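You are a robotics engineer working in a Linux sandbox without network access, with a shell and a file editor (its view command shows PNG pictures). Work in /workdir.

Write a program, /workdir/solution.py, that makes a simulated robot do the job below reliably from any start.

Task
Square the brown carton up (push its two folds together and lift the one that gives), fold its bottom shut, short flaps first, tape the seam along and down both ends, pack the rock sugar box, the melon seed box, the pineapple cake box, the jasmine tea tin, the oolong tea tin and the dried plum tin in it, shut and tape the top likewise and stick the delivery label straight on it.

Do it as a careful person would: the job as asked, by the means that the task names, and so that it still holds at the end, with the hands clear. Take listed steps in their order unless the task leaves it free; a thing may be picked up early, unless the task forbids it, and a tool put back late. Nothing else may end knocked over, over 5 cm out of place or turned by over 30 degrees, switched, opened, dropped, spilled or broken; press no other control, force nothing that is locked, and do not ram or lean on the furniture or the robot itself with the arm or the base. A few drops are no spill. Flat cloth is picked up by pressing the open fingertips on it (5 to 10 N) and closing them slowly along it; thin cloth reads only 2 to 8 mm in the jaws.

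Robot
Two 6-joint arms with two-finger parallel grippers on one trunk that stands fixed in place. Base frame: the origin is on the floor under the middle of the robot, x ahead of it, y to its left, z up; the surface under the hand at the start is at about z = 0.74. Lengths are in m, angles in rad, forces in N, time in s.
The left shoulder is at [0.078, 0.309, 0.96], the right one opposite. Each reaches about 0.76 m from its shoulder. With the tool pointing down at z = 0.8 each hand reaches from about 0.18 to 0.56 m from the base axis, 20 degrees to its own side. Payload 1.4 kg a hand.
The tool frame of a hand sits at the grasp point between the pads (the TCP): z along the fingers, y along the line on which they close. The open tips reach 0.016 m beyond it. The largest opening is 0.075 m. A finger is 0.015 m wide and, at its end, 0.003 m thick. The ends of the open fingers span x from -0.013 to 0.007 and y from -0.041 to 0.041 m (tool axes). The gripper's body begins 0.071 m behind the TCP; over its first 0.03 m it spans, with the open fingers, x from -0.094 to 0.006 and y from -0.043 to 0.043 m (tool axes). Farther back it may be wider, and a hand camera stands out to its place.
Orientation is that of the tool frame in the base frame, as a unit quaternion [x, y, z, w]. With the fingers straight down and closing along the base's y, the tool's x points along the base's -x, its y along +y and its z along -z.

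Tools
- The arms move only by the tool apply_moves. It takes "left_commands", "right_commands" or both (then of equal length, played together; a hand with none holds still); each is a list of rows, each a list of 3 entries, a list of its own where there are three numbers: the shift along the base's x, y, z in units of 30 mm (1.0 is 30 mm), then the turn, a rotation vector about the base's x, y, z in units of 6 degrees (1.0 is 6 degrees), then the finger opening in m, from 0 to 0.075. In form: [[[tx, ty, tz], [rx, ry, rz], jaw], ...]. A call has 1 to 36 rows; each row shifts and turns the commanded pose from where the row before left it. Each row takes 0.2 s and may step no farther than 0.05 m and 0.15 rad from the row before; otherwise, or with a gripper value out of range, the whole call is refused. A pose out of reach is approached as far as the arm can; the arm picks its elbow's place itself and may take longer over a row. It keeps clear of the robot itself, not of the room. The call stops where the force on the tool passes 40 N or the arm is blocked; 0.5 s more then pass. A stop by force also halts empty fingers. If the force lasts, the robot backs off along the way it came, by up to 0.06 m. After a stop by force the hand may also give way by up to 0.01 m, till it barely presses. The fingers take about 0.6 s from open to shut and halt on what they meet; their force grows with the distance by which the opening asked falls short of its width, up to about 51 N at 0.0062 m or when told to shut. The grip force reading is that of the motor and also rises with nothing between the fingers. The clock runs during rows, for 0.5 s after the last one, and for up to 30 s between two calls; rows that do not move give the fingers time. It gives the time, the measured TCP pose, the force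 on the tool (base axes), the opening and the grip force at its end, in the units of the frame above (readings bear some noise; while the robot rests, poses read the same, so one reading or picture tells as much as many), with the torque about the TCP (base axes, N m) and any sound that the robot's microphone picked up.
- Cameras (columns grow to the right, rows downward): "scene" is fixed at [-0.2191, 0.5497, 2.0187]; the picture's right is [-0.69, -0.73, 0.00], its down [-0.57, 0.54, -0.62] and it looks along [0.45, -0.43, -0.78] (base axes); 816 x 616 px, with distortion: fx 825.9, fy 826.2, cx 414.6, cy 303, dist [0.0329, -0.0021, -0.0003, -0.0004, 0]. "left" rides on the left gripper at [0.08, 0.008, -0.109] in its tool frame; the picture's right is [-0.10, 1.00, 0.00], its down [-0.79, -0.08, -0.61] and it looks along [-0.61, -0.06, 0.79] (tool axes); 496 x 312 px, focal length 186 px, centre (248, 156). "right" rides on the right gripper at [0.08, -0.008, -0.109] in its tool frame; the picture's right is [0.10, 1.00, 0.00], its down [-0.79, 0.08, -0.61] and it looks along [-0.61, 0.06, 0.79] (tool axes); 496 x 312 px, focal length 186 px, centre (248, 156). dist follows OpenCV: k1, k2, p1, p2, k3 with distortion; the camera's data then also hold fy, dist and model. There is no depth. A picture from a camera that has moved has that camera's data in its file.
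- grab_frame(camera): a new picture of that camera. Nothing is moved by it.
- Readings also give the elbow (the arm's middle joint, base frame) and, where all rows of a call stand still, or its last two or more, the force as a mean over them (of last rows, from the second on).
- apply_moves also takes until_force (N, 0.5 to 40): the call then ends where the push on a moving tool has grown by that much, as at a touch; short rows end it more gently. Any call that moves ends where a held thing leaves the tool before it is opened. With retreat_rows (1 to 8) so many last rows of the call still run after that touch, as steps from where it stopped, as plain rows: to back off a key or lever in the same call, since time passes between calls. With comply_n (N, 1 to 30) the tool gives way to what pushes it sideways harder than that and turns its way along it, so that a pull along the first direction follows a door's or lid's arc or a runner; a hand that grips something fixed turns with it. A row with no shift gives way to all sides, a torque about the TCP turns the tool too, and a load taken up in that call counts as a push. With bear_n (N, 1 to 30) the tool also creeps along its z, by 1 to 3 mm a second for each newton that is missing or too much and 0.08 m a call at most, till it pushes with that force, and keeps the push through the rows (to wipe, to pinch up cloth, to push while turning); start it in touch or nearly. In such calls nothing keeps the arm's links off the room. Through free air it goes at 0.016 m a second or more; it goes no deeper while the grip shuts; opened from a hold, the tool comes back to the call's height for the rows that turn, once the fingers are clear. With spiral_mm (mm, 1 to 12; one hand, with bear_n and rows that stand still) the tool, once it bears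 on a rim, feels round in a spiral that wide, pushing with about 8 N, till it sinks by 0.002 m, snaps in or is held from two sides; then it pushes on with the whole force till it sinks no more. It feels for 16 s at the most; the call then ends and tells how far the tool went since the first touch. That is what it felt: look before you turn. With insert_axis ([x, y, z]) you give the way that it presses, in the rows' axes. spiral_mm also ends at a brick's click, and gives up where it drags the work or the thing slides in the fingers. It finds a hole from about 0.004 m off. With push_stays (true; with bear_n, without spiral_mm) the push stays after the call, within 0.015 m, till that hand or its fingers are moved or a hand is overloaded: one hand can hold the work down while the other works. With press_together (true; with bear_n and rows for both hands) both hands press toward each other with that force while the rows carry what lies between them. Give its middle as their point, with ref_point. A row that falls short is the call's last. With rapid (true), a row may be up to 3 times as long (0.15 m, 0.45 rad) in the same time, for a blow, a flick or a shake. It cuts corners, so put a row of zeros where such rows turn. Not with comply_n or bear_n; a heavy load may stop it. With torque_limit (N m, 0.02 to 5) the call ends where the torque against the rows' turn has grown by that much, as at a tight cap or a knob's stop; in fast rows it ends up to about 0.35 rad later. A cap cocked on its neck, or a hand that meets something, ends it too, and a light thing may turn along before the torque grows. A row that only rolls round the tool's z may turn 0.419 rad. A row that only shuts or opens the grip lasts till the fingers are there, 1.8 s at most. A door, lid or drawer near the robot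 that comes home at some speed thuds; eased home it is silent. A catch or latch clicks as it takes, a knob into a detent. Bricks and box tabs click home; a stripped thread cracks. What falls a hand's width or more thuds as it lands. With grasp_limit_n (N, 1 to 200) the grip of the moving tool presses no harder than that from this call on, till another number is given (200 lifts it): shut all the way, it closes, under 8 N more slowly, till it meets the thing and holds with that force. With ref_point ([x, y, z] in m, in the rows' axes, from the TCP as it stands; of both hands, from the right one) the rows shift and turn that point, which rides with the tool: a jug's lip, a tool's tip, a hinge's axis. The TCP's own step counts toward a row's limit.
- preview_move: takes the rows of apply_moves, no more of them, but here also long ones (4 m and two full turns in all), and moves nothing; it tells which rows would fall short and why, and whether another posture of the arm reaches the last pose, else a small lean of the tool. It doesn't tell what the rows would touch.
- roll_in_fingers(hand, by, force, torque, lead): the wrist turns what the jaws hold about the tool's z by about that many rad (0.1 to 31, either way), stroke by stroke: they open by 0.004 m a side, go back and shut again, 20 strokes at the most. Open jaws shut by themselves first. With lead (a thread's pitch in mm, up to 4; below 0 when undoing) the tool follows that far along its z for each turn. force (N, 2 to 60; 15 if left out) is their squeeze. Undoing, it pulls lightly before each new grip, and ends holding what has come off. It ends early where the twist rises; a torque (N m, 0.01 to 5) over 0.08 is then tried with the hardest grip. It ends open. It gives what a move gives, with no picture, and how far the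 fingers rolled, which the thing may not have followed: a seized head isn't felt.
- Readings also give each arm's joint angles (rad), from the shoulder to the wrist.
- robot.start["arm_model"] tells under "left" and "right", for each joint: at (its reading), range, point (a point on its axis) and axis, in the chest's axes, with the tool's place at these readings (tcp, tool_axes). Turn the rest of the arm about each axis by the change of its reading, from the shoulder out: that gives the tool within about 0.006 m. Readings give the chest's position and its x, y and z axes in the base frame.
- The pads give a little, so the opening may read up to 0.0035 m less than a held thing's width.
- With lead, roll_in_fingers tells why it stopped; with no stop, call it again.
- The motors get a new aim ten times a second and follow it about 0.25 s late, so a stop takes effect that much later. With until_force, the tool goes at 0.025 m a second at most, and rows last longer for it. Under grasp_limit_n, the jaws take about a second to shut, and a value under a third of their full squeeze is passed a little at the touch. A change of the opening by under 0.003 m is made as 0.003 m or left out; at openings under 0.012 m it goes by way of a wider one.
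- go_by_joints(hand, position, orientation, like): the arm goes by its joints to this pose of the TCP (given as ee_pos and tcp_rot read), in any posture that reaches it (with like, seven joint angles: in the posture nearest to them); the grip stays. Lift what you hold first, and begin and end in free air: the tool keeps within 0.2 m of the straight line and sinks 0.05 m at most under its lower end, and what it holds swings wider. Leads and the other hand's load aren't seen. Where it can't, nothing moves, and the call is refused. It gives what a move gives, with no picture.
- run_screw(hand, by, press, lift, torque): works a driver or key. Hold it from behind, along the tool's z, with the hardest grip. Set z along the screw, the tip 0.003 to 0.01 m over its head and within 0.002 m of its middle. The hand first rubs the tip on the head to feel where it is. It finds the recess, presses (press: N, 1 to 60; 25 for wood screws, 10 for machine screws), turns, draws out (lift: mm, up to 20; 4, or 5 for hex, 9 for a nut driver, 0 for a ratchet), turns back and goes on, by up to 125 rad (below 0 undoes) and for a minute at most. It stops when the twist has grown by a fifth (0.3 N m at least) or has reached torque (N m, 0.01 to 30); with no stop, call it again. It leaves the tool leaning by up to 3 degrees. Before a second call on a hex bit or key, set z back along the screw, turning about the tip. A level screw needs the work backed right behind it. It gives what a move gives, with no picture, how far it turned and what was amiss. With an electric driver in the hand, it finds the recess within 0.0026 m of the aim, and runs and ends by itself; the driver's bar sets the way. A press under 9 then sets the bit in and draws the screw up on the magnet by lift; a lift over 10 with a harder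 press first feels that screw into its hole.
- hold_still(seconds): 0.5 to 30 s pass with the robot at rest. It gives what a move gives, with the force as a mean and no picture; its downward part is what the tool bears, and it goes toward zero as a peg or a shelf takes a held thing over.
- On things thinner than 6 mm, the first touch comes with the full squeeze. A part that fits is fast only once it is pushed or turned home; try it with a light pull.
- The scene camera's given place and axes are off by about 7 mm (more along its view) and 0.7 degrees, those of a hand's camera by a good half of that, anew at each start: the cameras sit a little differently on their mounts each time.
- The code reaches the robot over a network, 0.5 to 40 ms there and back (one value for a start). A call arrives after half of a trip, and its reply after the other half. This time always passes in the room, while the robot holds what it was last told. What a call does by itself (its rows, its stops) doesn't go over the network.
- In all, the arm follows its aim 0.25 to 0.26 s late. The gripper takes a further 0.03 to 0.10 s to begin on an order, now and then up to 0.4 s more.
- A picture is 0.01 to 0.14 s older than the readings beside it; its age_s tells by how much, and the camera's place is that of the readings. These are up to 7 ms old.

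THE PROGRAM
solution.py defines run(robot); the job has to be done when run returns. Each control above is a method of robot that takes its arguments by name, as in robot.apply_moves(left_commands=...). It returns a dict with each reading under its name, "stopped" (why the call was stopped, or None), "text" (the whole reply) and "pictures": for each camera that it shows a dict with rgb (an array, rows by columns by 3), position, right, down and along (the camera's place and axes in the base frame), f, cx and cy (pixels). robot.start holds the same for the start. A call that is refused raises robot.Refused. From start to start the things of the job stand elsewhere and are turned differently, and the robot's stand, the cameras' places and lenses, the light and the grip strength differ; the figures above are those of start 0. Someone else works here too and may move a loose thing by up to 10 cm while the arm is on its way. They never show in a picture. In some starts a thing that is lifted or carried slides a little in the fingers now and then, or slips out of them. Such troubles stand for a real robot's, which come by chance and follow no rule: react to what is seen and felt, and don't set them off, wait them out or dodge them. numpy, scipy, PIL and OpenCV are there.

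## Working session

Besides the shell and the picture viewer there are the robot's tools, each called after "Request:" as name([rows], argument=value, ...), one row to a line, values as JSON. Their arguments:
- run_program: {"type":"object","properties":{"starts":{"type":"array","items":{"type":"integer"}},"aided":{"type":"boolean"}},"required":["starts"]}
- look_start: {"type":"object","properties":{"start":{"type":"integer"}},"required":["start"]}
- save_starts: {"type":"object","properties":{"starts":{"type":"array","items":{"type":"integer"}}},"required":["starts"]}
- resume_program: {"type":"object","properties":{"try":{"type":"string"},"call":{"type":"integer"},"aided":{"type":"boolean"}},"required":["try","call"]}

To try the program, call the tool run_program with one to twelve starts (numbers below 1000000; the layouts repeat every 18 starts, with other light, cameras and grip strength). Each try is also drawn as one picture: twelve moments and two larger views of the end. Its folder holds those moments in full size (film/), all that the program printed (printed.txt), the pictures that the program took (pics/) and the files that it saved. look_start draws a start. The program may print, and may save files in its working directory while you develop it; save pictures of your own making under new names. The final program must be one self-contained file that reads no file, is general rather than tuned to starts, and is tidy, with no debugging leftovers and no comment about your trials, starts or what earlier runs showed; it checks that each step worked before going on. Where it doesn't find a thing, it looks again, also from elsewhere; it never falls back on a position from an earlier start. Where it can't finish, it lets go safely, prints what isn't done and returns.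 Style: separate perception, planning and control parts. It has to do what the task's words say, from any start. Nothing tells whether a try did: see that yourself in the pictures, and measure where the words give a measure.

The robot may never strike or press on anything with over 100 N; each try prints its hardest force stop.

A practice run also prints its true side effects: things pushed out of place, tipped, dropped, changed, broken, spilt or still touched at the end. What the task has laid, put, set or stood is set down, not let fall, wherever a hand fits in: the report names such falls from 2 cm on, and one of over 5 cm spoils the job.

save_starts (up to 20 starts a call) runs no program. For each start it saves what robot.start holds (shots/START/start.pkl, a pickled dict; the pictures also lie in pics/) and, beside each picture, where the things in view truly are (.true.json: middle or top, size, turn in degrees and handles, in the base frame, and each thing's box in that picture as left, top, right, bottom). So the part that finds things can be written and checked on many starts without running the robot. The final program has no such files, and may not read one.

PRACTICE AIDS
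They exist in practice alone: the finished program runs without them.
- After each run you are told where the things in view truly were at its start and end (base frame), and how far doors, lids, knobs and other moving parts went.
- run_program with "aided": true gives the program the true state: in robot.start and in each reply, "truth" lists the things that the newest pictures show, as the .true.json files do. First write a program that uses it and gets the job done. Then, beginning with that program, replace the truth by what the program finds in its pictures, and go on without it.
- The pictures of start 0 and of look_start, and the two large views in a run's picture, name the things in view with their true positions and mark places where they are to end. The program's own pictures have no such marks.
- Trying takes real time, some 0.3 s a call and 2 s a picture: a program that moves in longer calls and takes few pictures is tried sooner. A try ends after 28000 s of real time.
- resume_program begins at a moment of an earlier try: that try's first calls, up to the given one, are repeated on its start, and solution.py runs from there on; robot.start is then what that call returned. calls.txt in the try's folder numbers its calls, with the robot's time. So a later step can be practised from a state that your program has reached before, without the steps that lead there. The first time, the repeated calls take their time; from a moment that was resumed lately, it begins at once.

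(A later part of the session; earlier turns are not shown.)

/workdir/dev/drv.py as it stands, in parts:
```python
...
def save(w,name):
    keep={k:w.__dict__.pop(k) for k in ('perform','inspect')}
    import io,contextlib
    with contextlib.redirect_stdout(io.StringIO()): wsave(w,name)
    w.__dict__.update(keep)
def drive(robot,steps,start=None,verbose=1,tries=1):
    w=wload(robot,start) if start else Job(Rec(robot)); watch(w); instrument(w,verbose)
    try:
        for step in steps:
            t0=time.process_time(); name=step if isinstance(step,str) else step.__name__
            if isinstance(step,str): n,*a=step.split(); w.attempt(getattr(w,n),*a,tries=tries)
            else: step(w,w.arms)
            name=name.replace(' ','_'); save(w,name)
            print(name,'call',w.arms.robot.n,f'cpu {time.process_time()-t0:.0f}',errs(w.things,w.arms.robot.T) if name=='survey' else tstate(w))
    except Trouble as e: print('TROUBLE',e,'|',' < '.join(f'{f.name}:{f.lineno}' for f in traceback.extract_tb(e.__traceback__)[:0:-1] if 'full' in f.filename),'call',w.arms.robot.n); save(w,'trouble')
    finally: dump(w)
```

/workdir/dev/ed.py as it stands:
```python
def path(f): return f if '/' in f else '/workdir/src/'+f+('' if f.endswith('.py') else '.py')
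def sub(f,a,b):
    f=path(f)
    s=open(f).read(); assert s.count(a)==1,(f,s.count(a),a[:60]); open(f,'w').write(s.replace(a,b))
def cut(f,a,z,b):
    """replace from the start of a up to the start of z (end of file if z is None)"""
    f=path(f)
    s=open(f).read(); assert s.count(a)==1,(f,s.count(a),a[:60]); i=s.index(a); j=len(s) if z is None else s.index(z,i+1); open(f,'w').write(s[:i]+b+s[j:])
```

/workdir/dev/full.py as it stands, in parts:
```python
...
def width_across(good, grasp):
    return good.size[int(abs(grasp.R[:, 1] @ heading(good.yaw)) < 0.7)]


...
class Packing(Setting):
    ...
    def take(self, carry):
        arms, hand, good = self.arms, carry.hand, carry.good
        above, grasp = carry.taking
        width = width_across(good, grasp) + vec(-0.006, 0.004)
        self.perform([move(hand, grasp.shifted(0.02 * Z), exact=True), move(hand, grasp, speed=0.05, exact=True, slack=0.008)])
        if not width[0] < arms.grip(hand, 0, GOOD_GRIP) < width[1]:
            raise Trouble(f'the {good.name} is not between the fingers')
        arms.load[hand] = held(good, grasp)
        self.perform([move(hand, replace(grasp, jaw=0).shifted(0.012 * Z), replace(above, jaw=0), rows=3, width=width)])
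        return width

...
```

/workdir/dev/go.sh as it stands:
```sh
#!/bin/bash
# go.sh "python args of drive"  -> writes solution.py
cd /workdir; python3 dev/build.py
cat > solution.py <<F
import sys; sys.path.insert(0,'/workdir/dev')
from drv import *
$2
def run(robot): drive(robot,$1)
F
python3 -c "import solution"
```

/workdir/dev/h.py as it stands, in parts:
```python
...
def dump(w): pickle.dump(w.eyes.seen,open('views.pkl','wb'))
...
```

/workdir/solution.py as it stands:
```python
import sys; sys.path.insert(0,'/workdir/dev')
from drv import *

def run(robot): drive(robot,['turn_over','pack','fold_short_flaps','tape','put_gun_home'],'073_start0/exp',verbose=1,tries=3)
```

Request:
resume_program(try="073_start0", call=206, aided=true)

```text
start 0: the program crashed; ended at 702 s after 82 calls; force stops 0; side effects: tp jasmine is still touched; picture: runs/075_start0/film.png
truly, at the start (base frame, m): brown carton middle [0.411, -0.158, 0.742], turned -86.0 degrees; rock sugar box middle [0.603, 0.145, 0.758], turned 8.0 degrees; brown carton inside top [0.366, -0.162, 0.818], turned -86.0 degrees; melon seed box middle [0.45, 0.15, 0.759], turned 157.0 degrees; pineapple cake box middle [0.66, -0.007, 0.755], turned -118.0 degrees; jasmine tea tin middle [0.34, 0.171, 0.76], turned -101.0 degrees; oolong tea tin middle [0.47, 0.046, 0.76], turned 104.0 degrees; dried plum tin middle [0.544, 0.015, 0.757], turned -81.0 degrees; delivery label middle [0.629, -0.14, 0.815], turned -90.0 degrees; brown carton front bottom flap middle [0.322, -0.165, 0.742], turned to 0.0 degrees (shut 90.0, open 0.0); brown carton left bottom flap middle [0.324, -0.13, 0.748], turned to 0.0 degrees (shut 90.0, open 0.0); brown carton back bottom flap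 middle [0.333, -0.314, 0.751], turned to 0.0 degrees (shut 90.0, open 0.0); brown carton left wall middle [0.408, -0.123, 0.748], turned to 2.0 degrees (shut 90.0, open 0.0); brown carton back wall middle [0.422, -0.308, 0.751], turned to 178.0 degrees (shut 90.0, open 0.0); brown carton front top flap middle [0.5, -0.152, 0.742], turned to 0.0 degrees (shut 90.0, open 0.0); brown carton left top flap middle [0.493, -0.117, 0.748], turned to 0.0 degrees (shut 90.0, open 0.0)
truly, at the end (base frame, m): brown carton middle [0.421, -0.118, 0.792], turned -13.0 degrees; rock sugar box middle [0.603, 0.145, 0.758], turned 8.0 degrees; melon seed box middle [0.45, 0.15, 0.759], turned 157.0 degrees; pineapple cake box middle [0.66, -0.007, 0.755], turned -118.0 degrees; jasmine tea tin middle [0.341, 0.171, 0.815], turned -101.0 degrees; oolong tea tin middle [0.47, 0.046, 0.76], turned 104.0 degrees; dried plum tin middle [0.544, 0.015, 0.757], turned -81.0 degrees; delivery label middle [0.629, -0.14, 0.815], turned -90.0 degrees; brown carton front top flap middle [0.421, -0.119, 0.881], turned to 0.9 degrees (shut 90.0, open 0.0); brown carton left wall middle [0.298, -0.169, 0.792], turned to 87.8 degrees (shut 90.0, open 0.0); brown carton front bottom flap middle [0.413, -0.155, 0.742], turned to 90.1 degrees (shut 90.0, open 0.0); brown carton right bottom flap middle [0.479, -0.211, 0.746], turned to 89.8 degrees (shut 90.0, open 0.0); brown carton back bottom flap middle [0.401, -0.232, 0.742], turned to 90.1 degrees (shut 90.0, open 0.0); brown carton right wall middle [0.516, -0.218, 0.792], turned to 87.8 degrees (shut 90.0, open 0.0); brown carton right top flap middle [0.516, -0.218, 0.877], turned to -0.0 degrees (shut 90.0, open 0.0); brown carton back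 wall middle [0.393, -0.269, 0.792], turned to 92.2 degrees (shut 90.0, open 0.0)
truly, parts that move: brown carton front bottom flap turns from 90 (shut) to 0 (open) degrees: 0 at the start, 0 to 90.2 on the way, 90.1 at the end; brown carton left bottom flap turns from 90 (shut) to 0 (open) degrees: 0 at the start, 0 to 90.1 on the way, 89.8 at the end; brown carton back bottom flap turns from 90 (shut) to 0 (open) degrees: 0 at the start, 0 to 90.3 on the way, 90.1 at the end; brown carton left wall turns from 90 (shut) to 0 (open) degrees: 2 at the start, 2 to 87.8 on the way, 87.8 at the end; brown carton back wall turns from 90 (shut) to 0 (open) degrees: 178 at the start, 92.2 to 178 on the way, 92.2 at the end; brown carton front top flap turns from 90 (shut) to 0 (open) degrees: 0 at the start, 0 to 1.2 on the way, 0.9 at the end; brown carton left top flap turns from 90 (shut) to 0 (open) degrees: 0 at the start, 0 to 0 on the way, 0 at the end; brown carton right bottom flap turns from 90 (shut) to 0 (open) degrees: 90 at the start, 89.8 to 90 on the way, 89.8 at the end
 0 1
   3 [ 421 -118  794] y-13 t90 sh88 B 90 90 90 90 T 0 -0 1 1 l e[2 1 3] F[ 1 -3 -1]
   saw [ 391 -269  793] y-12 sh92 1 -1 0 0 | true [ 421 -118  792] y-13 t90 sh88 B 90 90 90 90 T 0 -0 1 1
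   at leg 0 of 1 [ 421 -118  792] y-13 t90 sh88 B 90 90 90 90 T 0 -0 1 1 [3. 2. 0.] 0.0282
Trying again: stopped in row 7 (right hand): the held thing left the tool.
   saw [ 391 -269  793] y-13 sh92 1 -1 0 -0 | true [ 421 -118  792] y-13 t90 sh88 B 90 90 90 90 T 0 -0 1 1
Traceback (most recent call last):
  File "solution.py", line 4, in run
    def run(robot): drive(robot,['turn_over','pack','fold_short_flaps','tape','put_gun_home'],'073_start0/exp',verbose=1,tries=3)
                    ~~~~~^^^^^^^^^^^^^^^^^^^^^^^^^^^^^^^^^^^^^^^^^^^^^^^^^^^^^^^^^^^^^^^^^^^^^^^^^^^^^^^^^^^^^^^^^^^^^^^^^^^^^^^^
  File "/workdir/dev/drv.py", line 33, in drive
    if isinstance(step,str): n,*a=step.split(); w.attempt(getattr(w,n),*a,tries=tries)
                                                ~~~~~~~~~^^^^^^^^^^^^^^^^^^^^^^^^^^^^^
  File "/workdir/dev/full.py", line 2292, in attempt
    return step(*arguments)
  File "/workdir/dev/full.py", line 2550, in pack
    self.attempt(self.pack_one)
    ~~~~~~~~~~~~^^^^^^^^^^^^^^^
  File "/workdir/dev/full.py", line 2292, in attempt
    return step(*arguments)
  File "/workdir/dev/full.py", line 2543, in pack_one
    return self.carry(replace(carry, good=seen, taking=[riding(w, carry.good, seen) for w in carry.taking]))
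           ~~~~~~~~~~^^^^^^^^^^^^^^^^^^^^^^^^^^^^^^^^^^^^^^^^^^^^^^^^^^^^^^^^^^^^^^^^^^^^^^^^^^^^^^^^^^^^^^^
  File "/workdir/dev/full.py", line 2511, in carry
    width = self.take(carry)
  File "/workdir/dev/full.py", line 2505, in take
    self.perform([move(hand, replace(grasp, jaw=0).shifted(0.012 * Z), replace(above, jaw=0), rows=3, width=width)])
    ~~~~~~~~~~~~^^^^^^^^^^^^^^^^^^^^^^^^^^^^^^^^^^^^^^^^^^^^^^^^^^^^^^^^^^^^^^^^^^^^^^^^^^^^^^^^^^^^^^^^^^^^^^^^^^^^
  File "/workdir/dev/drv.py", line 15, in p
    try: perform([leg],name)
         ~~~~~~~^^^^^^^^^^^^
  File "/workdir/dev/full.py", line 2202, in perform
    if leg.width and not leg.width[0] < arms.width(hand) < leg.width[1]:
       ^^^^^^^^^
ValueError: The truth value of an array with more than one element is ambiguous. Use a.any() or a.all()
```

```bash
cd /workdir; head -30 runs/075_start0/printed.txt | cut -c1-200; ls runs/075_start0; cat src/g_control.py
```

```text
   3 [ 320 -140  866] y-87 t90 sh88 B 90 90 90 90 T 0 -0 0 2 l e[ 1 -7  0] F[ 0 -2  0] r e[ 2 -1 -1] F[-1  4  0]
   saw [ 316 -141  866] y-87 sh88 84 90 80 83 | true [ 318 -139  866] y-87 t90 sh88 B 90 90 90 90 T 0 -0 0 2
   4 [ 399 -136  895] y-88 t180 sh88 B 90 90 90 90 T 0 -0 0 2 l e[-4 -4  2] F[ 1 -7  0] r e[-6  5  1] F[0 6 0]
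   saw [ 398 -143  742] y-87 sh92 -1 -1 -3 4 | true [ 400 -136  895] y-87 t180 sh88 B 90 90 90 90 T 0 -0 0 1
   4 [ 457 -138  792] y-89 t90 sh88 B 90 90 90 90 T 0 -0 0 1 l e[ 0 -6  0] F[ 1 -7 -1] r e[-4  3  0] F[ 1  7 -2]
   saw [ 301 -147  793] y-88 sh92 -2 -1 1 0 | true [ 458 -138  792] y-89 t90 sh88 B 90 90 90 90 T 0 -0 0 1
turn_over call 246 cpu 2 [ 458 -138  792] y-89 t90 sh88 B 90 90 90 90 T 0 -0 0 1
   3 [ 421 -118  794] y-13 t90 sh88 B 90 90 90 90 T 0 -0 1 1 l e[2 1 3] F[ 1 -3 -1]
   saw [ 391 -269  793] y-12 sh92 1 -1 0 0 | true [ 421 -118  792] y-13 t90 sh88 B 90 90 90 90 T 0 -0 1 1
   at leg 0 of 1 [ 421 -118  792] y-13 t90 sh88 B 90 90 90 90 T 0 -0 1 1 [3. 2. 0.] 0.0282
Trying again: stopped in row 7 (right hand): the held thing left the tool.
   saw [ 391 -269  793] y-13 sh92 1 -1 0 -0 | true [ 421 -118  792] y-13 t90 sh88 B 90 90 90 90 T 0 -0 1 1
Traceback (most recent call last):
  File "solution.py", line 4, in run
    def run(robot): drive(robot,['turn_over','pack','fold_short_flaps','tape','put_gun_home'],'073_start0/exp',verbose=1,tries=3)
                    ~~~~~^^^^^^^^^^^^^^^^^^^^^^^^^^^^^^^^^^^^^^^^^^^^^^^^^^^^^^^^^^^^^^^^^^^^^^^^^^^^^^^^^^^^^^^^^^^^^^^^^^^^^^^^
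  File "/workdir/dev/drv.py", line 33, in drive
    if isinstance(step,str): n,*a=step.split(); w.attempt(getattr(w,n),*a,tries=tries)
                                                ~~~~~~~~~^^^^^^^^^^^^^^^^^^^^^^^^^^^^^
  File "/workdir/dev/full.py", line 2292, in attempt
    return step(*arguments)
  File "/workdir/dev/full.py", line 2550, in pack
    self.attempt(self.pack_one)
    ~~~~~~~~~~~~^^^^^^^^^^^^^^^
  File "/workdir/dev/full.py", line 2292, in attempt
    return step(*arguments)
calls.txt
film
film.png
pics
printed.txt
solution.py
turn_over.pkl
views.pkl
# ======================================================================================
# Control
# ======================================================================================

class Slipped(Trouble):
    """A held thing has left the fingers."""


class Arms:
    """Moves the two arms through waypoints and keeps the newest readings."""

    def __init__(self, robot):
        self.robot = robot
        self.reply = robot.start
        self.arm = {hand: Arm(hand) for hand in SIDE}
        self.load = {hand: None for hand in SIDE}
        self.command = {hand: (*self.read_pose(hand), self.width(hand)) for hand in SIDE}
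        self.sounds = []

    # ---- readings

    def read_pose(self, hand):
        return vec(*self.reply[hand + '_ee_pos']), Rotation.from_quat(self.reply[hand + '_tcp_rot']).as_matrix()

    def pose(self, hand):
        return self.arm[hand].pose(self.joints(hand))

    def tip(self, hand):
        p, R = self.pose(hand)
        return p + R @ TIP

    def joints(self, hand):
        return np.delete(vec(*self.reply[hand + '_joint angles']), 2)

    def width(self, hand):
        return self.reply[hand + '_width']

    def force(self, hand):
        """The force that the tool exerts, beyond carrying its load."""
        felt = vec(*self.reply.get(hand + '_mean force', self.reply[hand + '_ft_force']))
        return -felt - (self.load[hand].weight * Z if self.load[hand] else 0)

    def balls(self, hand):
        return self.arm[hand].balls(self.joints(hand), self.width(hand), self.load[hand])

    def here(self, hand, **changes):
        return replace(Waypoint(*self.pose(hand), self.command[hand][2]), **changes)

    def picture(self, camera):
        reply = self.robot.grab_frame(camera=camera)
        self.reply = {**self.reply, **reply}
        return reply['pictures'][camera]

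    def heard(self, sound):
        """Whether this sound came since the last time of asking."""
        found = any(sound in line for line in self.sounds)
        self.sounds = [line for line in self.sounds if sound not in line]
        return found

    # ---- rows

    def _call(self, method, **arguments):
        try:
            self.reply = getattr(self.robot, method)(**arguments)
        except self.robot.Refused as refusal:
            raise Trouble(f'move refused: {refusal}') from None
        self.sounds += [line for line in self.reply['text'].split('\n') if 'heard' in line]
        return self.reply

    def _play(self, paths):
        """Send commanded poses (p, R, jaw), one a row; the shorter path waits at its end."""
        length = max(map(len, paths.values()))
        paths = {hand: path + path[-1:] * (length - len(path)) for hand, path in paths.items()}
        for first in range(0, length, 36):
            commands = {}
            for hand, path in paths.items():
                part = [self.command[hand]] + path[first:first + 36]
                commands[hand + '_commands'] = [
                    [((b[0] - a[0]) / 0.03).tolist(), (np.degrees(to_rotvec(b[1] @ a[1].T)) / 6).tolist(),
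                     float(np.clip(b[2], 0, OPEN))] for a, b in zip(part, part[1:])]
            reply = self._call('apply_moves', **commands)
            for hand, path in paths.items():
                self.command[hand] = path[min(first + 36, length) - 1]
            if reply['stopped'] or 'out of reach' in reply['text']:
                for hand in SIDE if reply['stopped'] else paths:
                    self.command[hand] = (*self.read_pose(hand), self.command[hand][2])
                why = reply['stopped'] or next(line for line in reply['text'].split('\n') if 'out of reach' in line)
                raise (Slipped if 'left the tool' in why else Trouble)(why.split(';')[0])

    def _command_for(self, hand, waypoint):
        q, room = self.arm[hand].aims(waypoint, self.load[hand])
        if room < -0.08:
            raise Trouble(f'a pose is out of reach of the {hand} arm')
        return (*ideal_pose(hand, np.clip(q, JOINT_MIN + 0.01, JOINT_MAX - 0.01)), waypoint.jaw)

    @staticmethod
    def _rows_needed(a, b, speed):
        return max(norm(b[0] - a[0]) / min(0.2 * speed, 0.045),
                   norm(to_rotvec(b[1] @ a[1].T)) / min(0.8 * speed, 0.135))

    # ---- moves

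    def follow(self, speed=0.1, rows=1, **chains):
        """Take one hand, or both in step, along straight lines through their waypoints."""
        last = dict(self.command)
        paths = {hand: [] for hand in chains}
        for i in range(max(map(len, chains.values()))):
            goals = {hand: self._command_for(hand, chain[min(i, len(chain) - 1)]) for hand, chain in chains.items()}
            count = max(rows, *(math.ceil(self._rows_needed(last[hand], goals[hand], speed)) for hand in chains))
            for hand, (p, R, jaw) in goals.items():
                p0, R0, jaw0 = last[hand]
                w = to_rotvec(R @ R0.T)
                paths[hand] += [(p0 + (p - p0) * t, from_rotvec(w * t) @ R0, jaw)
                                for t in np.arange(1, count + 1) / count]
                last[hand] = (p, R, jaw)
        self._play(paths)

    def go(self, hand, *waypoints, speed=0.1, rows=1):
        self.follow(speed, rows, **{hand: waypoints})

    def by_joints(self, hand, postures, jaw, speed=0.22):
        """Move through joint postures, evenly in the joints between them."""
        path, last = [], self.command[hand]
        for a, b in zip(postures, postures[1:]):
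            t = 0.0
            while t < 1:
                step = 1 - t
                while True:
                    command = self._command_for(hand, Waypoint(*self.arm[hand].pose(a + (b - a) * (t + step)), jaw))
                    if self._rows_needed(last, command, speed) <= 1 or step < 1e-3:
                        break
                    step *= 0.8
                path.append(command)
                last, t = command, t + step + 1e-9
        self._play({hand: path})

    def settle(self, hand, waypoint, tolerance=0.002):
        """In free air, take out what friction leaves of the error."""
        for _ in range(3):
            p, R = self.pose(hand)
            shift, spin = waypoint.p - p, to_rotvec(waypoint.R @ R.T)
            if norm(shift) < tolerance and norm(spin) < 0.02 or norm(shift) > 0.03 or norm(spin) > 0.13:
                return
            p0, R0, jaw = self.command[hand]
            self._play({hand: [(p0 + 0.8 * shift, from_rotvec(0.8 * spin) @ R0, jaw)]})

    def grip(self, hand, jaw, limit=None):
        """Open or shut the fingers where they are; returns the opening reached."""
        if limit is not None:
            self._call('apply_moves', grasp_limit_n=limit,
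                       **{hand + '_commands': [[[0, 0, 0], [0, 0, 0], self.command[hand][2]]]})
        self._play({hand: [(*self.command[hand][:2], jaw)] * 3})
        return self.width(hand)

    def relax(self, *hands):
        """Stop pushing, without moving."""
        self.follow(0.15, 2, **{hand: [self.here(hand)] for hand in hands})

    def wait(self, seconds):
        self._call('hold_still', seconds=seconds)


class Eyes:
    """Takes pictures, balances their colours and marks where the robot stands in them."""

    def __init__(self, arms):
        self.arms = arms
        self.calibration = Calibration()
        self.gains = {camera: [] for camera in (LEFT, RIGHT, SCENE)}

    def adopt(self, calibration):
        self.calibration, self.arms.arm = calibration, calibration.arm

    def shoot(self, camera):
        arms = self.arms
        shot = Shot(camera, View.of(arms.picture(camera)), None if camera == SCENE else arms.joints(camera))
        view = self.calibration.view(shot)
        for hand in SIDE:
            if hand == camera:
                view.hide_own_hand(*arms.pose(hand), arms.width(hand))
            else:
                view.hide_balls(arms.balls(hand))
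        for part in (HEAD, MAST, TRUNK):
            view.hide(part.corners(), 4)
        gains = table_gains(view)
        if gains is not None and len(self.gains[camera]) < 9:
            self.gains[camera].append(gains)
        if self.gains[camera]:
            view.rgb *= np.median(self.gains[camera], axis=0)
        return shot

    def look(self, camera):
        return self.calibration.view(self.shoot(camera))
```

```bash
cd /workdir; python3 - <<'E'
import sys; sys.path.insert(0,'dev')
from ed import *
sub('j_pack',"width = width_across(good, grasp) + vec(-0.006, 0.004)","width = (width_across(good, grasp) - 0.006, width_across(good, grasp) + 0.004)")
sub('/workdir/dev/drv.py',"    finally: dump(w)","    except Exception: print(''.join(traceback.format_exc().splitlines(True)[-5:])[-700:],'call',w.arms.robot.n); save(w,'trouble')\n    finally: dump(w)")
E
dev/go.sh "['pack','fold_short_flaps','tape','put_gun_home'],'075_start0/turn_over',verbose=1,tries=3"
```

```text
(no output)
```

Request:
resume_program(try="075_start0", call=246, aided=true)

```text
start 0: the program ran to its end; ended at 1477 s after 442 calls; force stops 0; side effects: none; picture: runs/076_start0/film.png
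truly, at the start (base frame, m): brown carton middle [0.411, -0.158, 0.742], turned -86.0 degrees; rock sugar box middle [0.603, 0.145, 0.758], turned 8.0 degrees; brown carton inside top [0.366, -0.162, 0.818], turned -86.0 degrees; melon seed box middle [0.45, 0.15, 0.759], turned 157.0 degrees; pineapple cake box middle [0.66, -0.007, 0.755], turned -118.0 degrees; jasmine tea tin middle [0.34, 0.171, 0.76], turned -101.0 degrees; oolong tea tin middle [0.47, 0.046, 0.76], turned 104.0 degrees; dried plum tin middle [0.544, 0.015, 0.757], turned -81.0 degrees; delivery label middle [0.629, -0.14, 0.815], turned -90.0 degrees; brown carton front bottom flap middle [0.322, -0.165, 0.742], turned to 0.0 degrees (shut 90.0, open 0.0); brown carton left bottom flap middle [0.324, -0.13, 0.748], turned to 0.0 degrees (shut 90.0, open 0.0); brown carton back bottom flap middle [0.333, -0.314, 0.751], turned to 0.0 degrees (shut 90.0, open 0.0); brown carton left wall middle [0.408, -0.123, 0.748], turned to 2.0 degrees (shut 90.0, open 0.0); brown carton back wall middle [0.422, -0.308, 0.751], turned to 178.0 degrees (shut 90.0, open 0.0); brown carton front top flap middle [0.5, -0.152, 0.742], turned to 0.0 degrees (shut 90.0, open 0.0); brown carton left top flap middle [0.493, -0.117, 0.748], turned to 0.0 degrees (shut 90.0, open 0.0)
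truly, at the end (base frame, m): brown carton middle [0.481, -0.089, 0.792], turned -53.0 degrees; pineapple cake box middle [0.439, -0.216, 0.802], turned -154.0 degrees; delivery label middle [0.629, -0.14, 0.815], turned -90.0 degrees; red tape gun middle [0.424, -0.59, 0.769], turned 24.0 degrees; long post middle [0.419, -0.821, 0.827], turned 90.0 degrees; long post middle [0.469, -0.821, 0.827], turned 90.0 degrees; long post middle [0.519, -0.821, 0.827], turned 90.0 degrees; post block middle [0.444, -0.845, 0.755], turned -90.0 degrees; copper valve needle middle [0.369, -0.869, 0.805], turned 90.0 degrees; short post middle [0.419, -0.869, 0.791], turned 90.0 degrees; short post middle [0.469, -0.869, 0.791], turned 90.0 degrees; short post middle [0.519, -0.869, 0.791], turned 90.0 degrees; shelf ring middle [0.349, -1.008, 0.747], turned 110.0 degrees; brown carton right wall middle [0.489, -0.227, 0.792], turned to 87.8 degrees (shut 90.0, open 0.0); shelf ring middle [0.541, -1.008, 0.747], turned 160.0 degrees; brown carton right top flap middle [0.465, -0.197, 0.839], turned to 89.9 degrees (shut 90.0, open 0.0)
truly, parts that move: brown carton front bottom flap turns from 90 (shut) to 0 (open) degrees: 0 at the start, 0 to 90.2 on the way, 90 at the end; brown carton left bottom flap turns from 90 (shut) to 0 (open) degrees: 0 at the start, 0 to 90.1 on the way, 89.7 at the end; brown carton back bottom flap turns from 90 (shut) to 0 (open) degrees: 0 at the start, 0 to 90.3 on the way, 90 at the end; brown carton left wall turns from 90 (shut) to 0 (open) degrees: 2 at the start, 2 to 87.8 on the way, 87.8 at the end; brown carton back wall turns from 90 (shut) to 0 (open) degrees: 178 at the start, 92.2 to 178 on the way, 92.2 at the end; brown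 carton front top flap turns from 90 (shut) to 0 (open) degrees: 0 at the start, 0 to 90.3 on the way, 90.3 at the end; brown carton left top flap turns from 90 (shut) to 0 (open) degrees: 0 at the start, 0 to 149.3 on the way, 90 at the end; brown carton right bottom flap turns from 90 (shut) to 0 (open) degrees: 90 at the start, 89.7 to 90 on the way, 89.7 at the end
]
   5 [487 -96 793] y-59 t90 sh88 B 90 90 90 90 T 89 92 70 -14 l e[ 2 -2  0] F[ -1  -1 -11]
   6 [486 -96 792] y-58 t90 sh88 B 90 90 90 90 T 89 92 44 -1 l e[ 3 -1  1] F[0 0 0]
   9 [486 -96 792] y-58 t90 sh88 B 90 90 90 90 T 89 83 37 -1 r e[ 0 -2 -5] F[3 0 0]
   saw [ 357 -181  793] y-59 sh93 88 84 -2 36 | true [486 -96 792] y-58 t90 sh88 B 90 90 90 90 T 89 83 37 -1
   3 [482 -89 792] y-53 t90 sh88 B 90 90 90 90 T 89 83 36 -1 r e[-2 -1 -1] F[0 0 1]
   saw [ 362 -186  793] y-53 sh93 88 84 -2 36 | true [482 -89 792] y-53 t90 sh88 B 90 90 90 90 T 89 83 36 -1
   4 [479 -88 792] y-52 t90 sh88 B 90 90 90 90 T 89 88 71 -1 r e[12  9  1] F[-2 -1 -7]
   5 [479 -88 792] y-52 t90 sh88 B 90 90 90 90 T 90 90 89 76 l e[ 0 -1 -3] F[ 1 -1 -7]
   6 [481 -89 792] y-53 t90 sh88 B 90 90 90 90 T 90 90 89 47 l e[ 1 -1  0] F[ 2 -1 -2]
   9 [481 -89 792] y-53 t90 sh88 B 90 90 90 90 T 90 88 52 42 r e[ 1 -2 -2] F[1 1 1]
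   saw [ 361 -187  793] y-52 sh93 94 84 40 52 | true [481 -89 792] y-53 t90 sh88 B 90 90 90 90 T 90 88 52 42
   3 [481 -89 792] y-53 t90 sh88 B 90 90 90 90 T 90 88 52 42 r e[ 1 -1 -2] F[-1  0  0]
   3 [481 -89 792] y-53 t90 sh88 B 90 90 90 90 T 90 90 90 87 l e[-4 -2 -3] F[ -1   2 -11]
   4 [481 -89 792] y-53 t90 sh88 B 90 90 90 90 T 90 90 90 88 l e[-3 -1 -4] F[  0   0 -11] r e[-2  1 -4] F[1 0 0]
   5 [481 -89 792] y-53 t90 sh88 B 90 90 90 90 T 90 90 90 90 r e[-2  2 -6] F[-2  0 -7]
   8 [481 -89 792] y-53 t90 sh88 B 90 90 90 90 T 90 90 90 90 r e[-3  1 -5] F[ 0  0 -6]
   11 [481 -89 792] y-53 t90 sh88 B 90 90 90 90 T 90 90 90 90 l e[-2  4 -7] F[  0   3 -10] r e[ 0 -2 -3] F[ 4 -4 -1]
   saw [ 360 -186  793] y-52 sh92 89 84 79 88 | true [481 -89 792] y-53 t90 sh88 B 90 90 90 90 T 90 90 90 90
Trying again: the seam is not taped.
   saw [ 360 -186  793] y-52 sh92 89 84 79 83 | true [481 -89 792] y-53 t90 sh88 B 90 90 90 90 T 90 90 90 90
   3 [481 -89 792] y-53 t90 sh88 B 90 90 90 90 T 90 90 90 90 r e[ 0  1 -2] F[-1  1  0]
   at leg 3 of 15 [481 -89 792] y-53 t90 sh88 B 90 90 90 90 T 90 90 90 90 [-11.  14.  -5.] 0.0494
Trying again: the left hand is not where it should be.
   saw [ 360 -186  793] y-52 sh92 88 84 78 83 | true [481 -89 792] y-53 t90 sh88 B 90 90 90 90 T 90 90 90 90
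   3 [481 -89 792] y-53 t90 sh88 B 90 90 90 90 T 90 90 90 90 r e[0 1 1] F[ 0  0 -1]
   at leg 3 of 15 [481 -89 792] y-53 t90 sh88 B 90 90 90 90 T 90 90 90 90 [-11.  14.  -4.] 0.0495
TROUBLE the left hand is not where it should be | perform:2201 < manoeuvre:2217 < tape:2441 < attempt:2292 call 688
```

```bash
cd /workdir
head -24 runs/076_start0/printed.txt | cut -c1-170; ls runs/076_start0
```

```text
   3 [ 423 -118  795] y-13 t90 sh88 B 90 90 90 90 T 0 -0 1 1 l e[2 2 3] F[ 0 -4  0]
   saw [ 394 -270  793] y-12 sh92 0 -1 1 -1 | true [ 424 -118  792] y-13 t90 sh88 B 90 90 90 90 T 0 -0 1 1
   saw [ 393 -269  793] y-13 sh93 1 -2 -0 -0 | true [ 424 -118  792] y-13 t90 sh88 B 90 90 90 90 T 0 -0 1 1
pack call 469 cpu 14 [ 424 -118  792] y-13 t90 sh88 B 90 90 90 90 T 0 -0 1 1
   3 [ 478 -101  793] y-86 t90 sh88 B 90 90 90 90 T 0 -0 2 1 l e[ 7 -3  0] F[1 0 3]
   saw [ 322 -118  793] y-86 sh92 -2 -1 1 1 | true [ 478 -101  792] y-86 t90 sh88 B 90 90 90 90 T 0 -0 2 1
   6 [ 477 -100  792] y-86 t90 sh88 B 90 90 90 90 T 0 92 1 -0 r e[-16  -7  -6] F[ 2  0 -3]
   7 [ 477 -100  792] y-86 t90 sh88 B 90 90 90 90 T 0 53 1 -0 r e[ 1 -1 -5] F[0 1 0]
   saw [ 322 -120  793] y-86 sh93 -3 53 -1 2 | true [ 477 -100  792] y-86 t90 sh88 B 90 90 90 90 T 0 53 1 -0
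   6 [ 478 -101  792] y-86 t90 sh88 B 90 90 90 90 T 149 55 1 -1 l e[-10  17 -11] F[ 0  2 -2]
   7 [ 478 -101  792] y-86 t90 sh88 B 90 90 90 90 T 90 55 1 -1 l e[ 1 -2 -4] F[-1  0  1]
   saw [ 323 -120  793] y-86 sh92 88 38 -1 0 | true [ 478 -101  792] y-86 t90 sh88 B 90 90 90 90 T 90 53 1 -1
fold_short_flaps call 515 cpu 2 [ 478 -101  792] y-86 t90 sh88 B 90 90 90 90 T 90 53 1 -1
   3 [488 -96 792] y-59 t90 sh88 B 90 90 90 90 T 90 53 1 1 r e[-10  -6  -2] F[ 5  0 -1]
   saw [ 357 -183  793] y-59 sh93 89 39 2 -0 | true [487 -96 792] y-59 t90 sh88 B 90 90 90 90 T 89 53 1 1
   4 [488 -96 792] y-59 t90 sh88 B 90 90 90 90 T 89 91 1 1 r e[ 0 -4 -1] F[ 0  1 -4]
   5 [487 -96 793] y-59 t90 sh88 B 90 90 90 90 T 89 92 70 -14 l e[ 2 -2  0] F[ -1  -1 -11]
   6 [486 -96 792] y-58 t90 sh88 B 90 90 90 90 T 89 92 44 -1 l e[ 3 -1  1] F[0 0 0]
   9 [486 -96 792] y-58 t90 sh88 B 90 90 90 90 T 89 83 37 -1 r e[ 0 -2 -5] F[3 0 0]
   saw [ 357 -181  793] y-59 sh93 88 84 -2 36 | true [486 -96 792] y-58 t90 sh88 B 90 90 90 90 T 89 83 37 -1
   3 [482 -89 792] y-53 t90 sh88 B 90 90 90 90 T 89 83 36 -1 r e[-2 -1 -1] F[0 0 1]
   saw [ 362 -186  793] y-53 sh93 88 84 -2 36 | true [482 -89 792] y-53 t90 sh88 B 90 90 90 90 T 89 83 36 -1
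   4 [479 -88 792] y-52 t90 sh88 B 90 90 90 90 T 89 88 71 -1 r e[12  9  1] F[-2 -1 -7]
   5 [479 -88 792] y-52 t90 sh88 B 90 90 90 90 T 90 90 89 76 l e[ 0 -1 -3] F[ 1 -1 -7]
calls.txt
film
film.png
fold_short_flaps.pkl
pack.pkl
pics
printed.txt
solution.py
trouble.pkl
views.pkl
```

View /workdir/runs/076_start0/film.png

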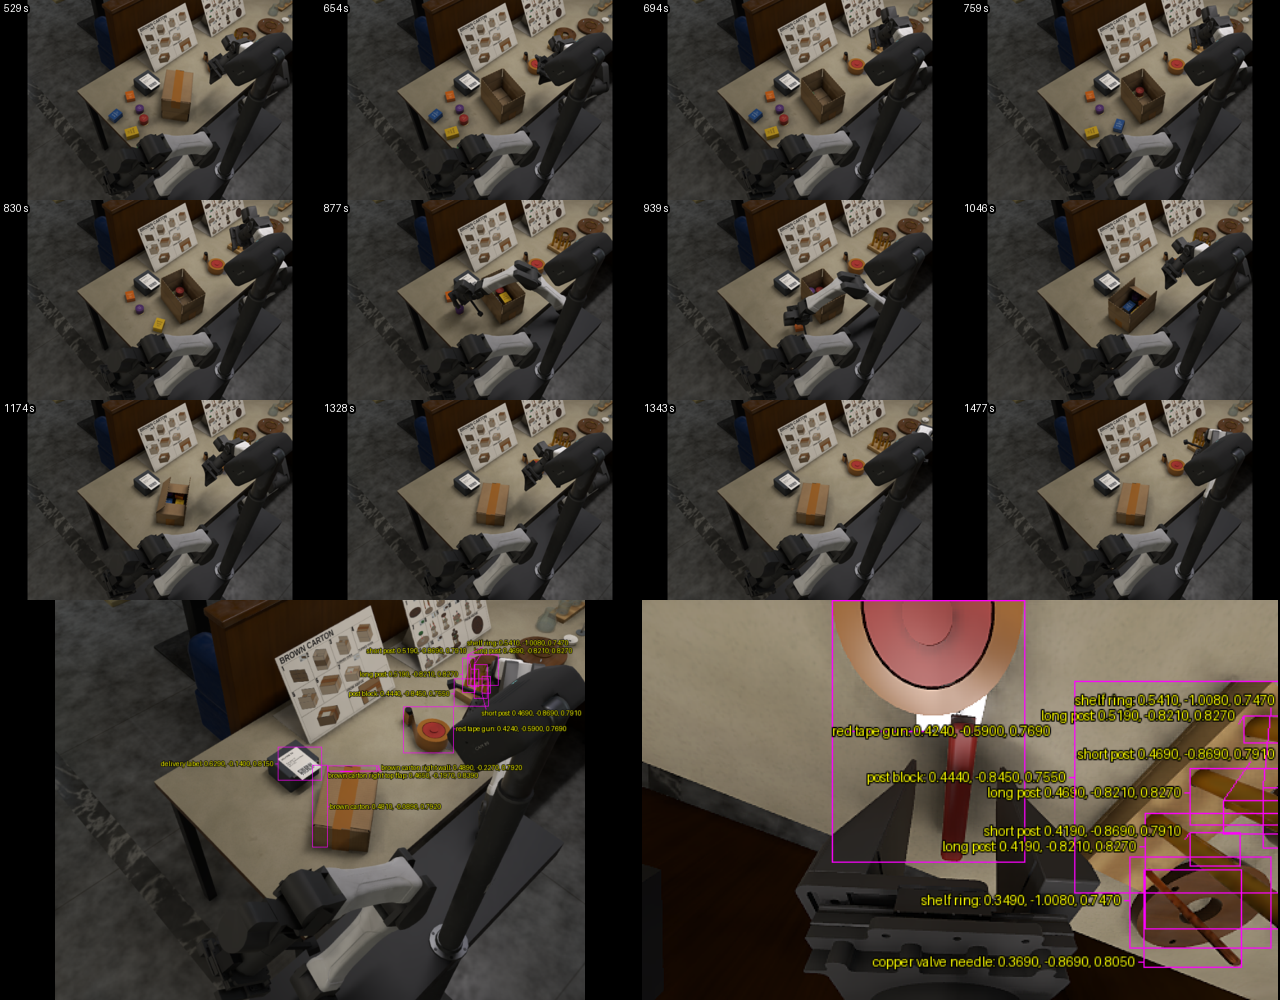

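```bash
cd /workdir; cat src/b_arm.py | sed -n 1,186p
```

```text
# ======================================================================================
# Models: the arms
# ======================================================================================

LEFT, RIGHT = 'left', 'right'
SIDE = {LEFT: 1, RIGHT: -1}
OTHER = {LEFT: RIGHT, RIGHT: LEFT}
OPEN = 0.075
TIP = vec(-0.003, 0, 0.016)                 # end of the fingers, in the tool frame
GRIPPING_PITCH = 54                         # from here on the fingers press with their rubber ends
CAMERA = vec(0.08, 0, -0.109)
WRIST_TO_TCP = vec(0.044, 0, 0.1664)
UPPER_ARM, FOREARM, WRIST_LINK = 0.264, vec(0.245, 0, 0.06), 0.074
FLANGE = np.array([[0, 0, 1], [0, 1, 0], [-1, 0, 0.0]])
JOINT_MIN = vec(-2.583, -1.536, 0.035, -1.536, 0.17, -2.059)   # joint 5 is kept off its singular ends
JOINT_MAX = vec(3.019, 2.059, 3.054, 1.536, 2.97, 2.059)
STIFFNESS = vec(80, 80, 80, 10, 10, 10)     # N m per radian
HEAD = Block(vec(-0.005, 0, 1.495), vec(0.07, 0.105, 0.05), np.eye(3))
TRUNK = Block(vec(0, 0, 0.86), vec(0.15, 0.4, 0.04), np.eye(3))
MAST = Block(vec(-0.03, 0, 1.2), vec(0.03, 0.03, 0.3), np.eye(3))


def arm_base(hand):
    return vec(0.06, 0.3 * SIDE[hand], 0.96)


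def ideal_chain(hand, q):
    """Joint places, joint axes, the axes of the forearm and the pose of the tool, as the robot reckons them."""
    s = SIDE[hand]
    A1 = from_rotvec(-s * q[0] * Z)
    A2 = A1 @ from_rotvec(q[1] * Y)
    A3 = A2 @ from_rotvec((q[2] - math.pi / 2) * Y)
    A4 = A3 @ from_rotvec(q[3] * Y)
    A5 = A4 @ from_rotvec(s * (q[4] - math.pi / 2) * Z)
    R = A5 @ from_rotvec(-s * q[5] * X) @ FLANGE
    shoulder = arm_base(hand) + 0.02 * A1[:, 0]
    elbow = shoulder + UPPER_ARM * A2[:, 2]
    bend = elbow + A3 @ FOREARM
    wrist = bend + WRIST_LINK * A4[:, 0]
    places = np.array([arm_base(hand), shoulder, elbow, bend, wrist, wrist])
    axes = np.array([-s * Z, A1[:, 1], A1[:, 1], A1[:, 1], s * A4[:, 2], -s * A5[:, 0]])
    return places, axes, A3, wrist + R @ WRIST_TO_TCP, R


def ideal_pose(hand, q):
    return ideal_chain(hand, q)[3:]


def ideal_joints(hand, p, R):
    """Joint angles for a tool pose, and how much farther the arm could stretch."""
    s = SIDE[hand]
    w = p - R @ WRIST_TO_TCP - arm_base(hand)
    swing = math.atan2(w[1], w[0])
    A = from_rotvec(swing * Z)
    z = A.T @ R[:, 2]
    yaw = math.asin(min(1, max(-1, z[1])))
    pitch = math.atan2(-z[2], z[0])
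    if pitch < -math.pi / 2:
        pitch += 2 * math.pi
    out = math.hypot(w[0], w[1]) - 0.02 - WRIST_LINK * math.cos(pitch)
    up = w[2] + WRIST_LINK * math.sin(pitch)
    span, lower = math.hypot(out, up), math.hypot(FOREARM[0], FOREARM[2])
    fold = math.acos(min(1, max(-1, (span ** 2 - UPPER_ARM ** 2 - lower ** 2) / (2 * UPPER_ARM * lower))))
    q2 = math.atan2(out, up) - math.atan2(lower * math.sin(fold), UPPER_ARM + lower * math.cos(fold))
    q3 = fold + math.atan2(FOREARM[2], FOREARM[0])
    B = (A @ from_rotvec(pitch * Y) @ from_rotvec(yaw * Z)).T @ R @ FLANGE.T
    q = vec(-s * swing, q2, q3, pitch - q2 - q3 + math.pi / 2, math.pi / 2 + s * yaw,
            -s * math.atan2(B[2, 1], B[1, 1]))
    return q, UPPER_ARM + lower - span


def joint_room(q):
    return min((q - JOINT_MIN).min(), (JOINT_MAX - q).min())


def sag(q):
    """How far the joints give under the arm's own weight without the motors reading it."""
    wrist = 1.1 * math.sin(q[1] + q[2] + q[3])
    elbow = wrist + 4.9 * math.sin(q[1] + q[2] - 0.24)
    return vec(0, 0.0014 * (elbow + 9 * math.sin(q[1])), 0.0014 * elbow, 0.0096 * wrist, 0, 0)


FINGER_BALLS = np.array([[-0.003, 0.001, 0.012, 0.004], [-0.007, 0.003, -0.002, 0.007], [-0.003, 0.005, -0.022, 0.009],
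                         [-0.025, 0.005, -0.016, 0.009], [-0.005, 0.009, -0.042, 0.011], [-0.03, 0.008, -0.038, 0.012],
                         [-0.055, 0.008, -0.037, 0.011]]
                        + [[x, 0.012, -0.06, 0.013] for x in (-0.005, -0.031, -0.057, -0.083)])
PALM_BALLS = np.array([[x, y, -0.088, 0.02] for x in (-0.076, -0.044, -0.012) for y in (-0.024, 0, 0.024)]
                      + [[-0.044, 0, -0.125, 0.034], [*CAMERA, 0.02], [0.045, 0, -0.125, 0.012],
                         [0.015, 0, -0.135, 0.012]])
TIP_BALLS, BOTH_FINGERS = 6, 2 * len(FINGER_BALLS)
FINGER_CORNERS = np.array([[x, y, 0.016] for x in (-0.013, 0.007) for y in (0, 0.003)]
                          + [[0.007, 0, -0.07], [0.007, 0.025, -0.07], [0.007, 0.025, -0.05], [-0.065, 0, -0.035],
                             [-0.065, 0.02, -0.05]])


def hand_balls(jaw):
    """The gripper as balls (x, y, z, radius) in the tool frame, the TIP_BALLS of the fingers' ends first."""
    finger = FINGER_BALLS + vec(0, jaw / 2, 0, 0)
    return np.vstack([np.stack([finger, finger * vec(1, -1, 1, 1)], axis=1).reshape(-1, 4), PALM_BALLS])


class Arm:
    """An arm as it truly stands, in terms of the joint angles that its motors read.

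    Its errors are six joint offsets and the shift of the tool in a middling posture.
    """

    def __init__(self, hand, errors=(0,) * 9):
        self.hand, self.offsets, self.shift = hand, vec(*errors[:6]), NONE
        middling = vec(0.38, 0.15 * SIDE[hand], 0.82)
        self.shift = middling + errors[6:9] - self.pose(ideal_joints(hand, middling, aim(0, 90))[0])[0]

    def chain(self, q):
        places, axes, forearm, p, R = ideal_chain(self.hand, q + self.offsets + sag(q))
        return places + self.shift, axes, forearm, p + self.shift, R

    def pose(self, q):
        return self.chain(q)[3:]

    def joints(self, p, R):
        """Joint angles for a tool pose, and the room left to the nearest limit (below 0: out of reach)."""
        q, stretch = ideal_joints(self.hand, p - self.shift, R)
        q = q - self.offsets - sag(q - self.offsets)
        return q, min(joint_room(q), 10 * stretch)

    def aims(self, waypoint, load=None):
        """The joint aims that make the soft arm hold a waypoint, and the room left to their limits."""
        q, room = self.joints(waypoint.p, waypoint.R)
        pushes = [(waypoint.force, waypoint.p if waypoint.point is None else waypoint.point)]
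        if load is not None:
            pushes.append((load.weight * Z, waypoint.p + waypoint.R @ load.centre))
        elif not waypoint.force.any() and not waypoint.torque.any():
            return q, room
        places, axes = self.chain(q)[:2]
        moments = sum(np.cross(point - places, force) for force, point in pushes) + waypoint.torque
        q = q + (axes * moments).sum(axis=1) / STIFFNESS
        return q, min(room, joint_room(q))

    def balls(self, q, jaw, load=None):
        """The gripper, what it holds and the links, as balls in the base frame."""
        (_, shoulder, elbow, bend, wrist, _), axes, forearm, p, R = self.chain(q)
        tool = hand_balls(jaw) if load is None else np.vstack([hand_balls(jaw), load.balls])
        root = elbow + FOREARM[2] * forearm[:, 2]
        links = [[*(wrist + out * SIDE[self.hand] * axes[4]), 0.033] for out in (0, 0.045, 0.077)] + [[*bend, 0.045]]
        links += [[*(root + (bend - root) * t), 0.038] for t in (0.8, 0.6, 0.4, 0.2)] + [[*(root + elbow) / 2, 0.06]]
        links += [[*(shoulder + (elbow - shoulder) * t), 0.045] for t in (0.75, 0.5, 0.25)] + [[*shoulder, 0.06]]
        return np.vstack([np.column_stack([p + tool[:, :3] @ R.T, tool[:, 3]]), links])


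@dataclass
class Load:
    """What a hand holds: its weight, centre of mass and balls, in the tool frame."""
    weight: float
    centre: np.ndarray
    balls: np.ndarray


@dataclass
class Waypoint:
    """Where the tool is to be, and the force (at a point) and torque that it is to exert there."""
    p: np.ndarray
    R: np.ndarray
    jaw: float = 0.0
    force: np.ndarray = field(default_factory=NONE.copy)
    point: np.ndarray = None
    torque: np.ndarray = field(default_factory=NONE.copy)

    def shifted(self, by, **changes):
        point = None if self.point is None else self.point + by
        return replace(self, p=self.p + by, point=point, **changes)

    def turned(self, Q, pivot, **changes):
        point = None if self.point is None else pivot + Q @ (self.point - pivot)
        return replace(self, p=pivot + Q @ (self.p - pivot), R=Q @ self.R, point=point, **changes)


def fingertip(point, R, force=NONE, jaw=0.0):
    """Waypoint that has the end of the fingers at a point."""
    return Waypoint(point - R @ TIP, R, jaw, force, point)


def pressing(point, R, push, jaw=0.0):
    """Waypoint that has the lowest corner of the fingers bear down on a point."""
    return fingertip(point + 0.01 * abs(R[2, 0]) * Z, R, -push * Z, jaw)
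```

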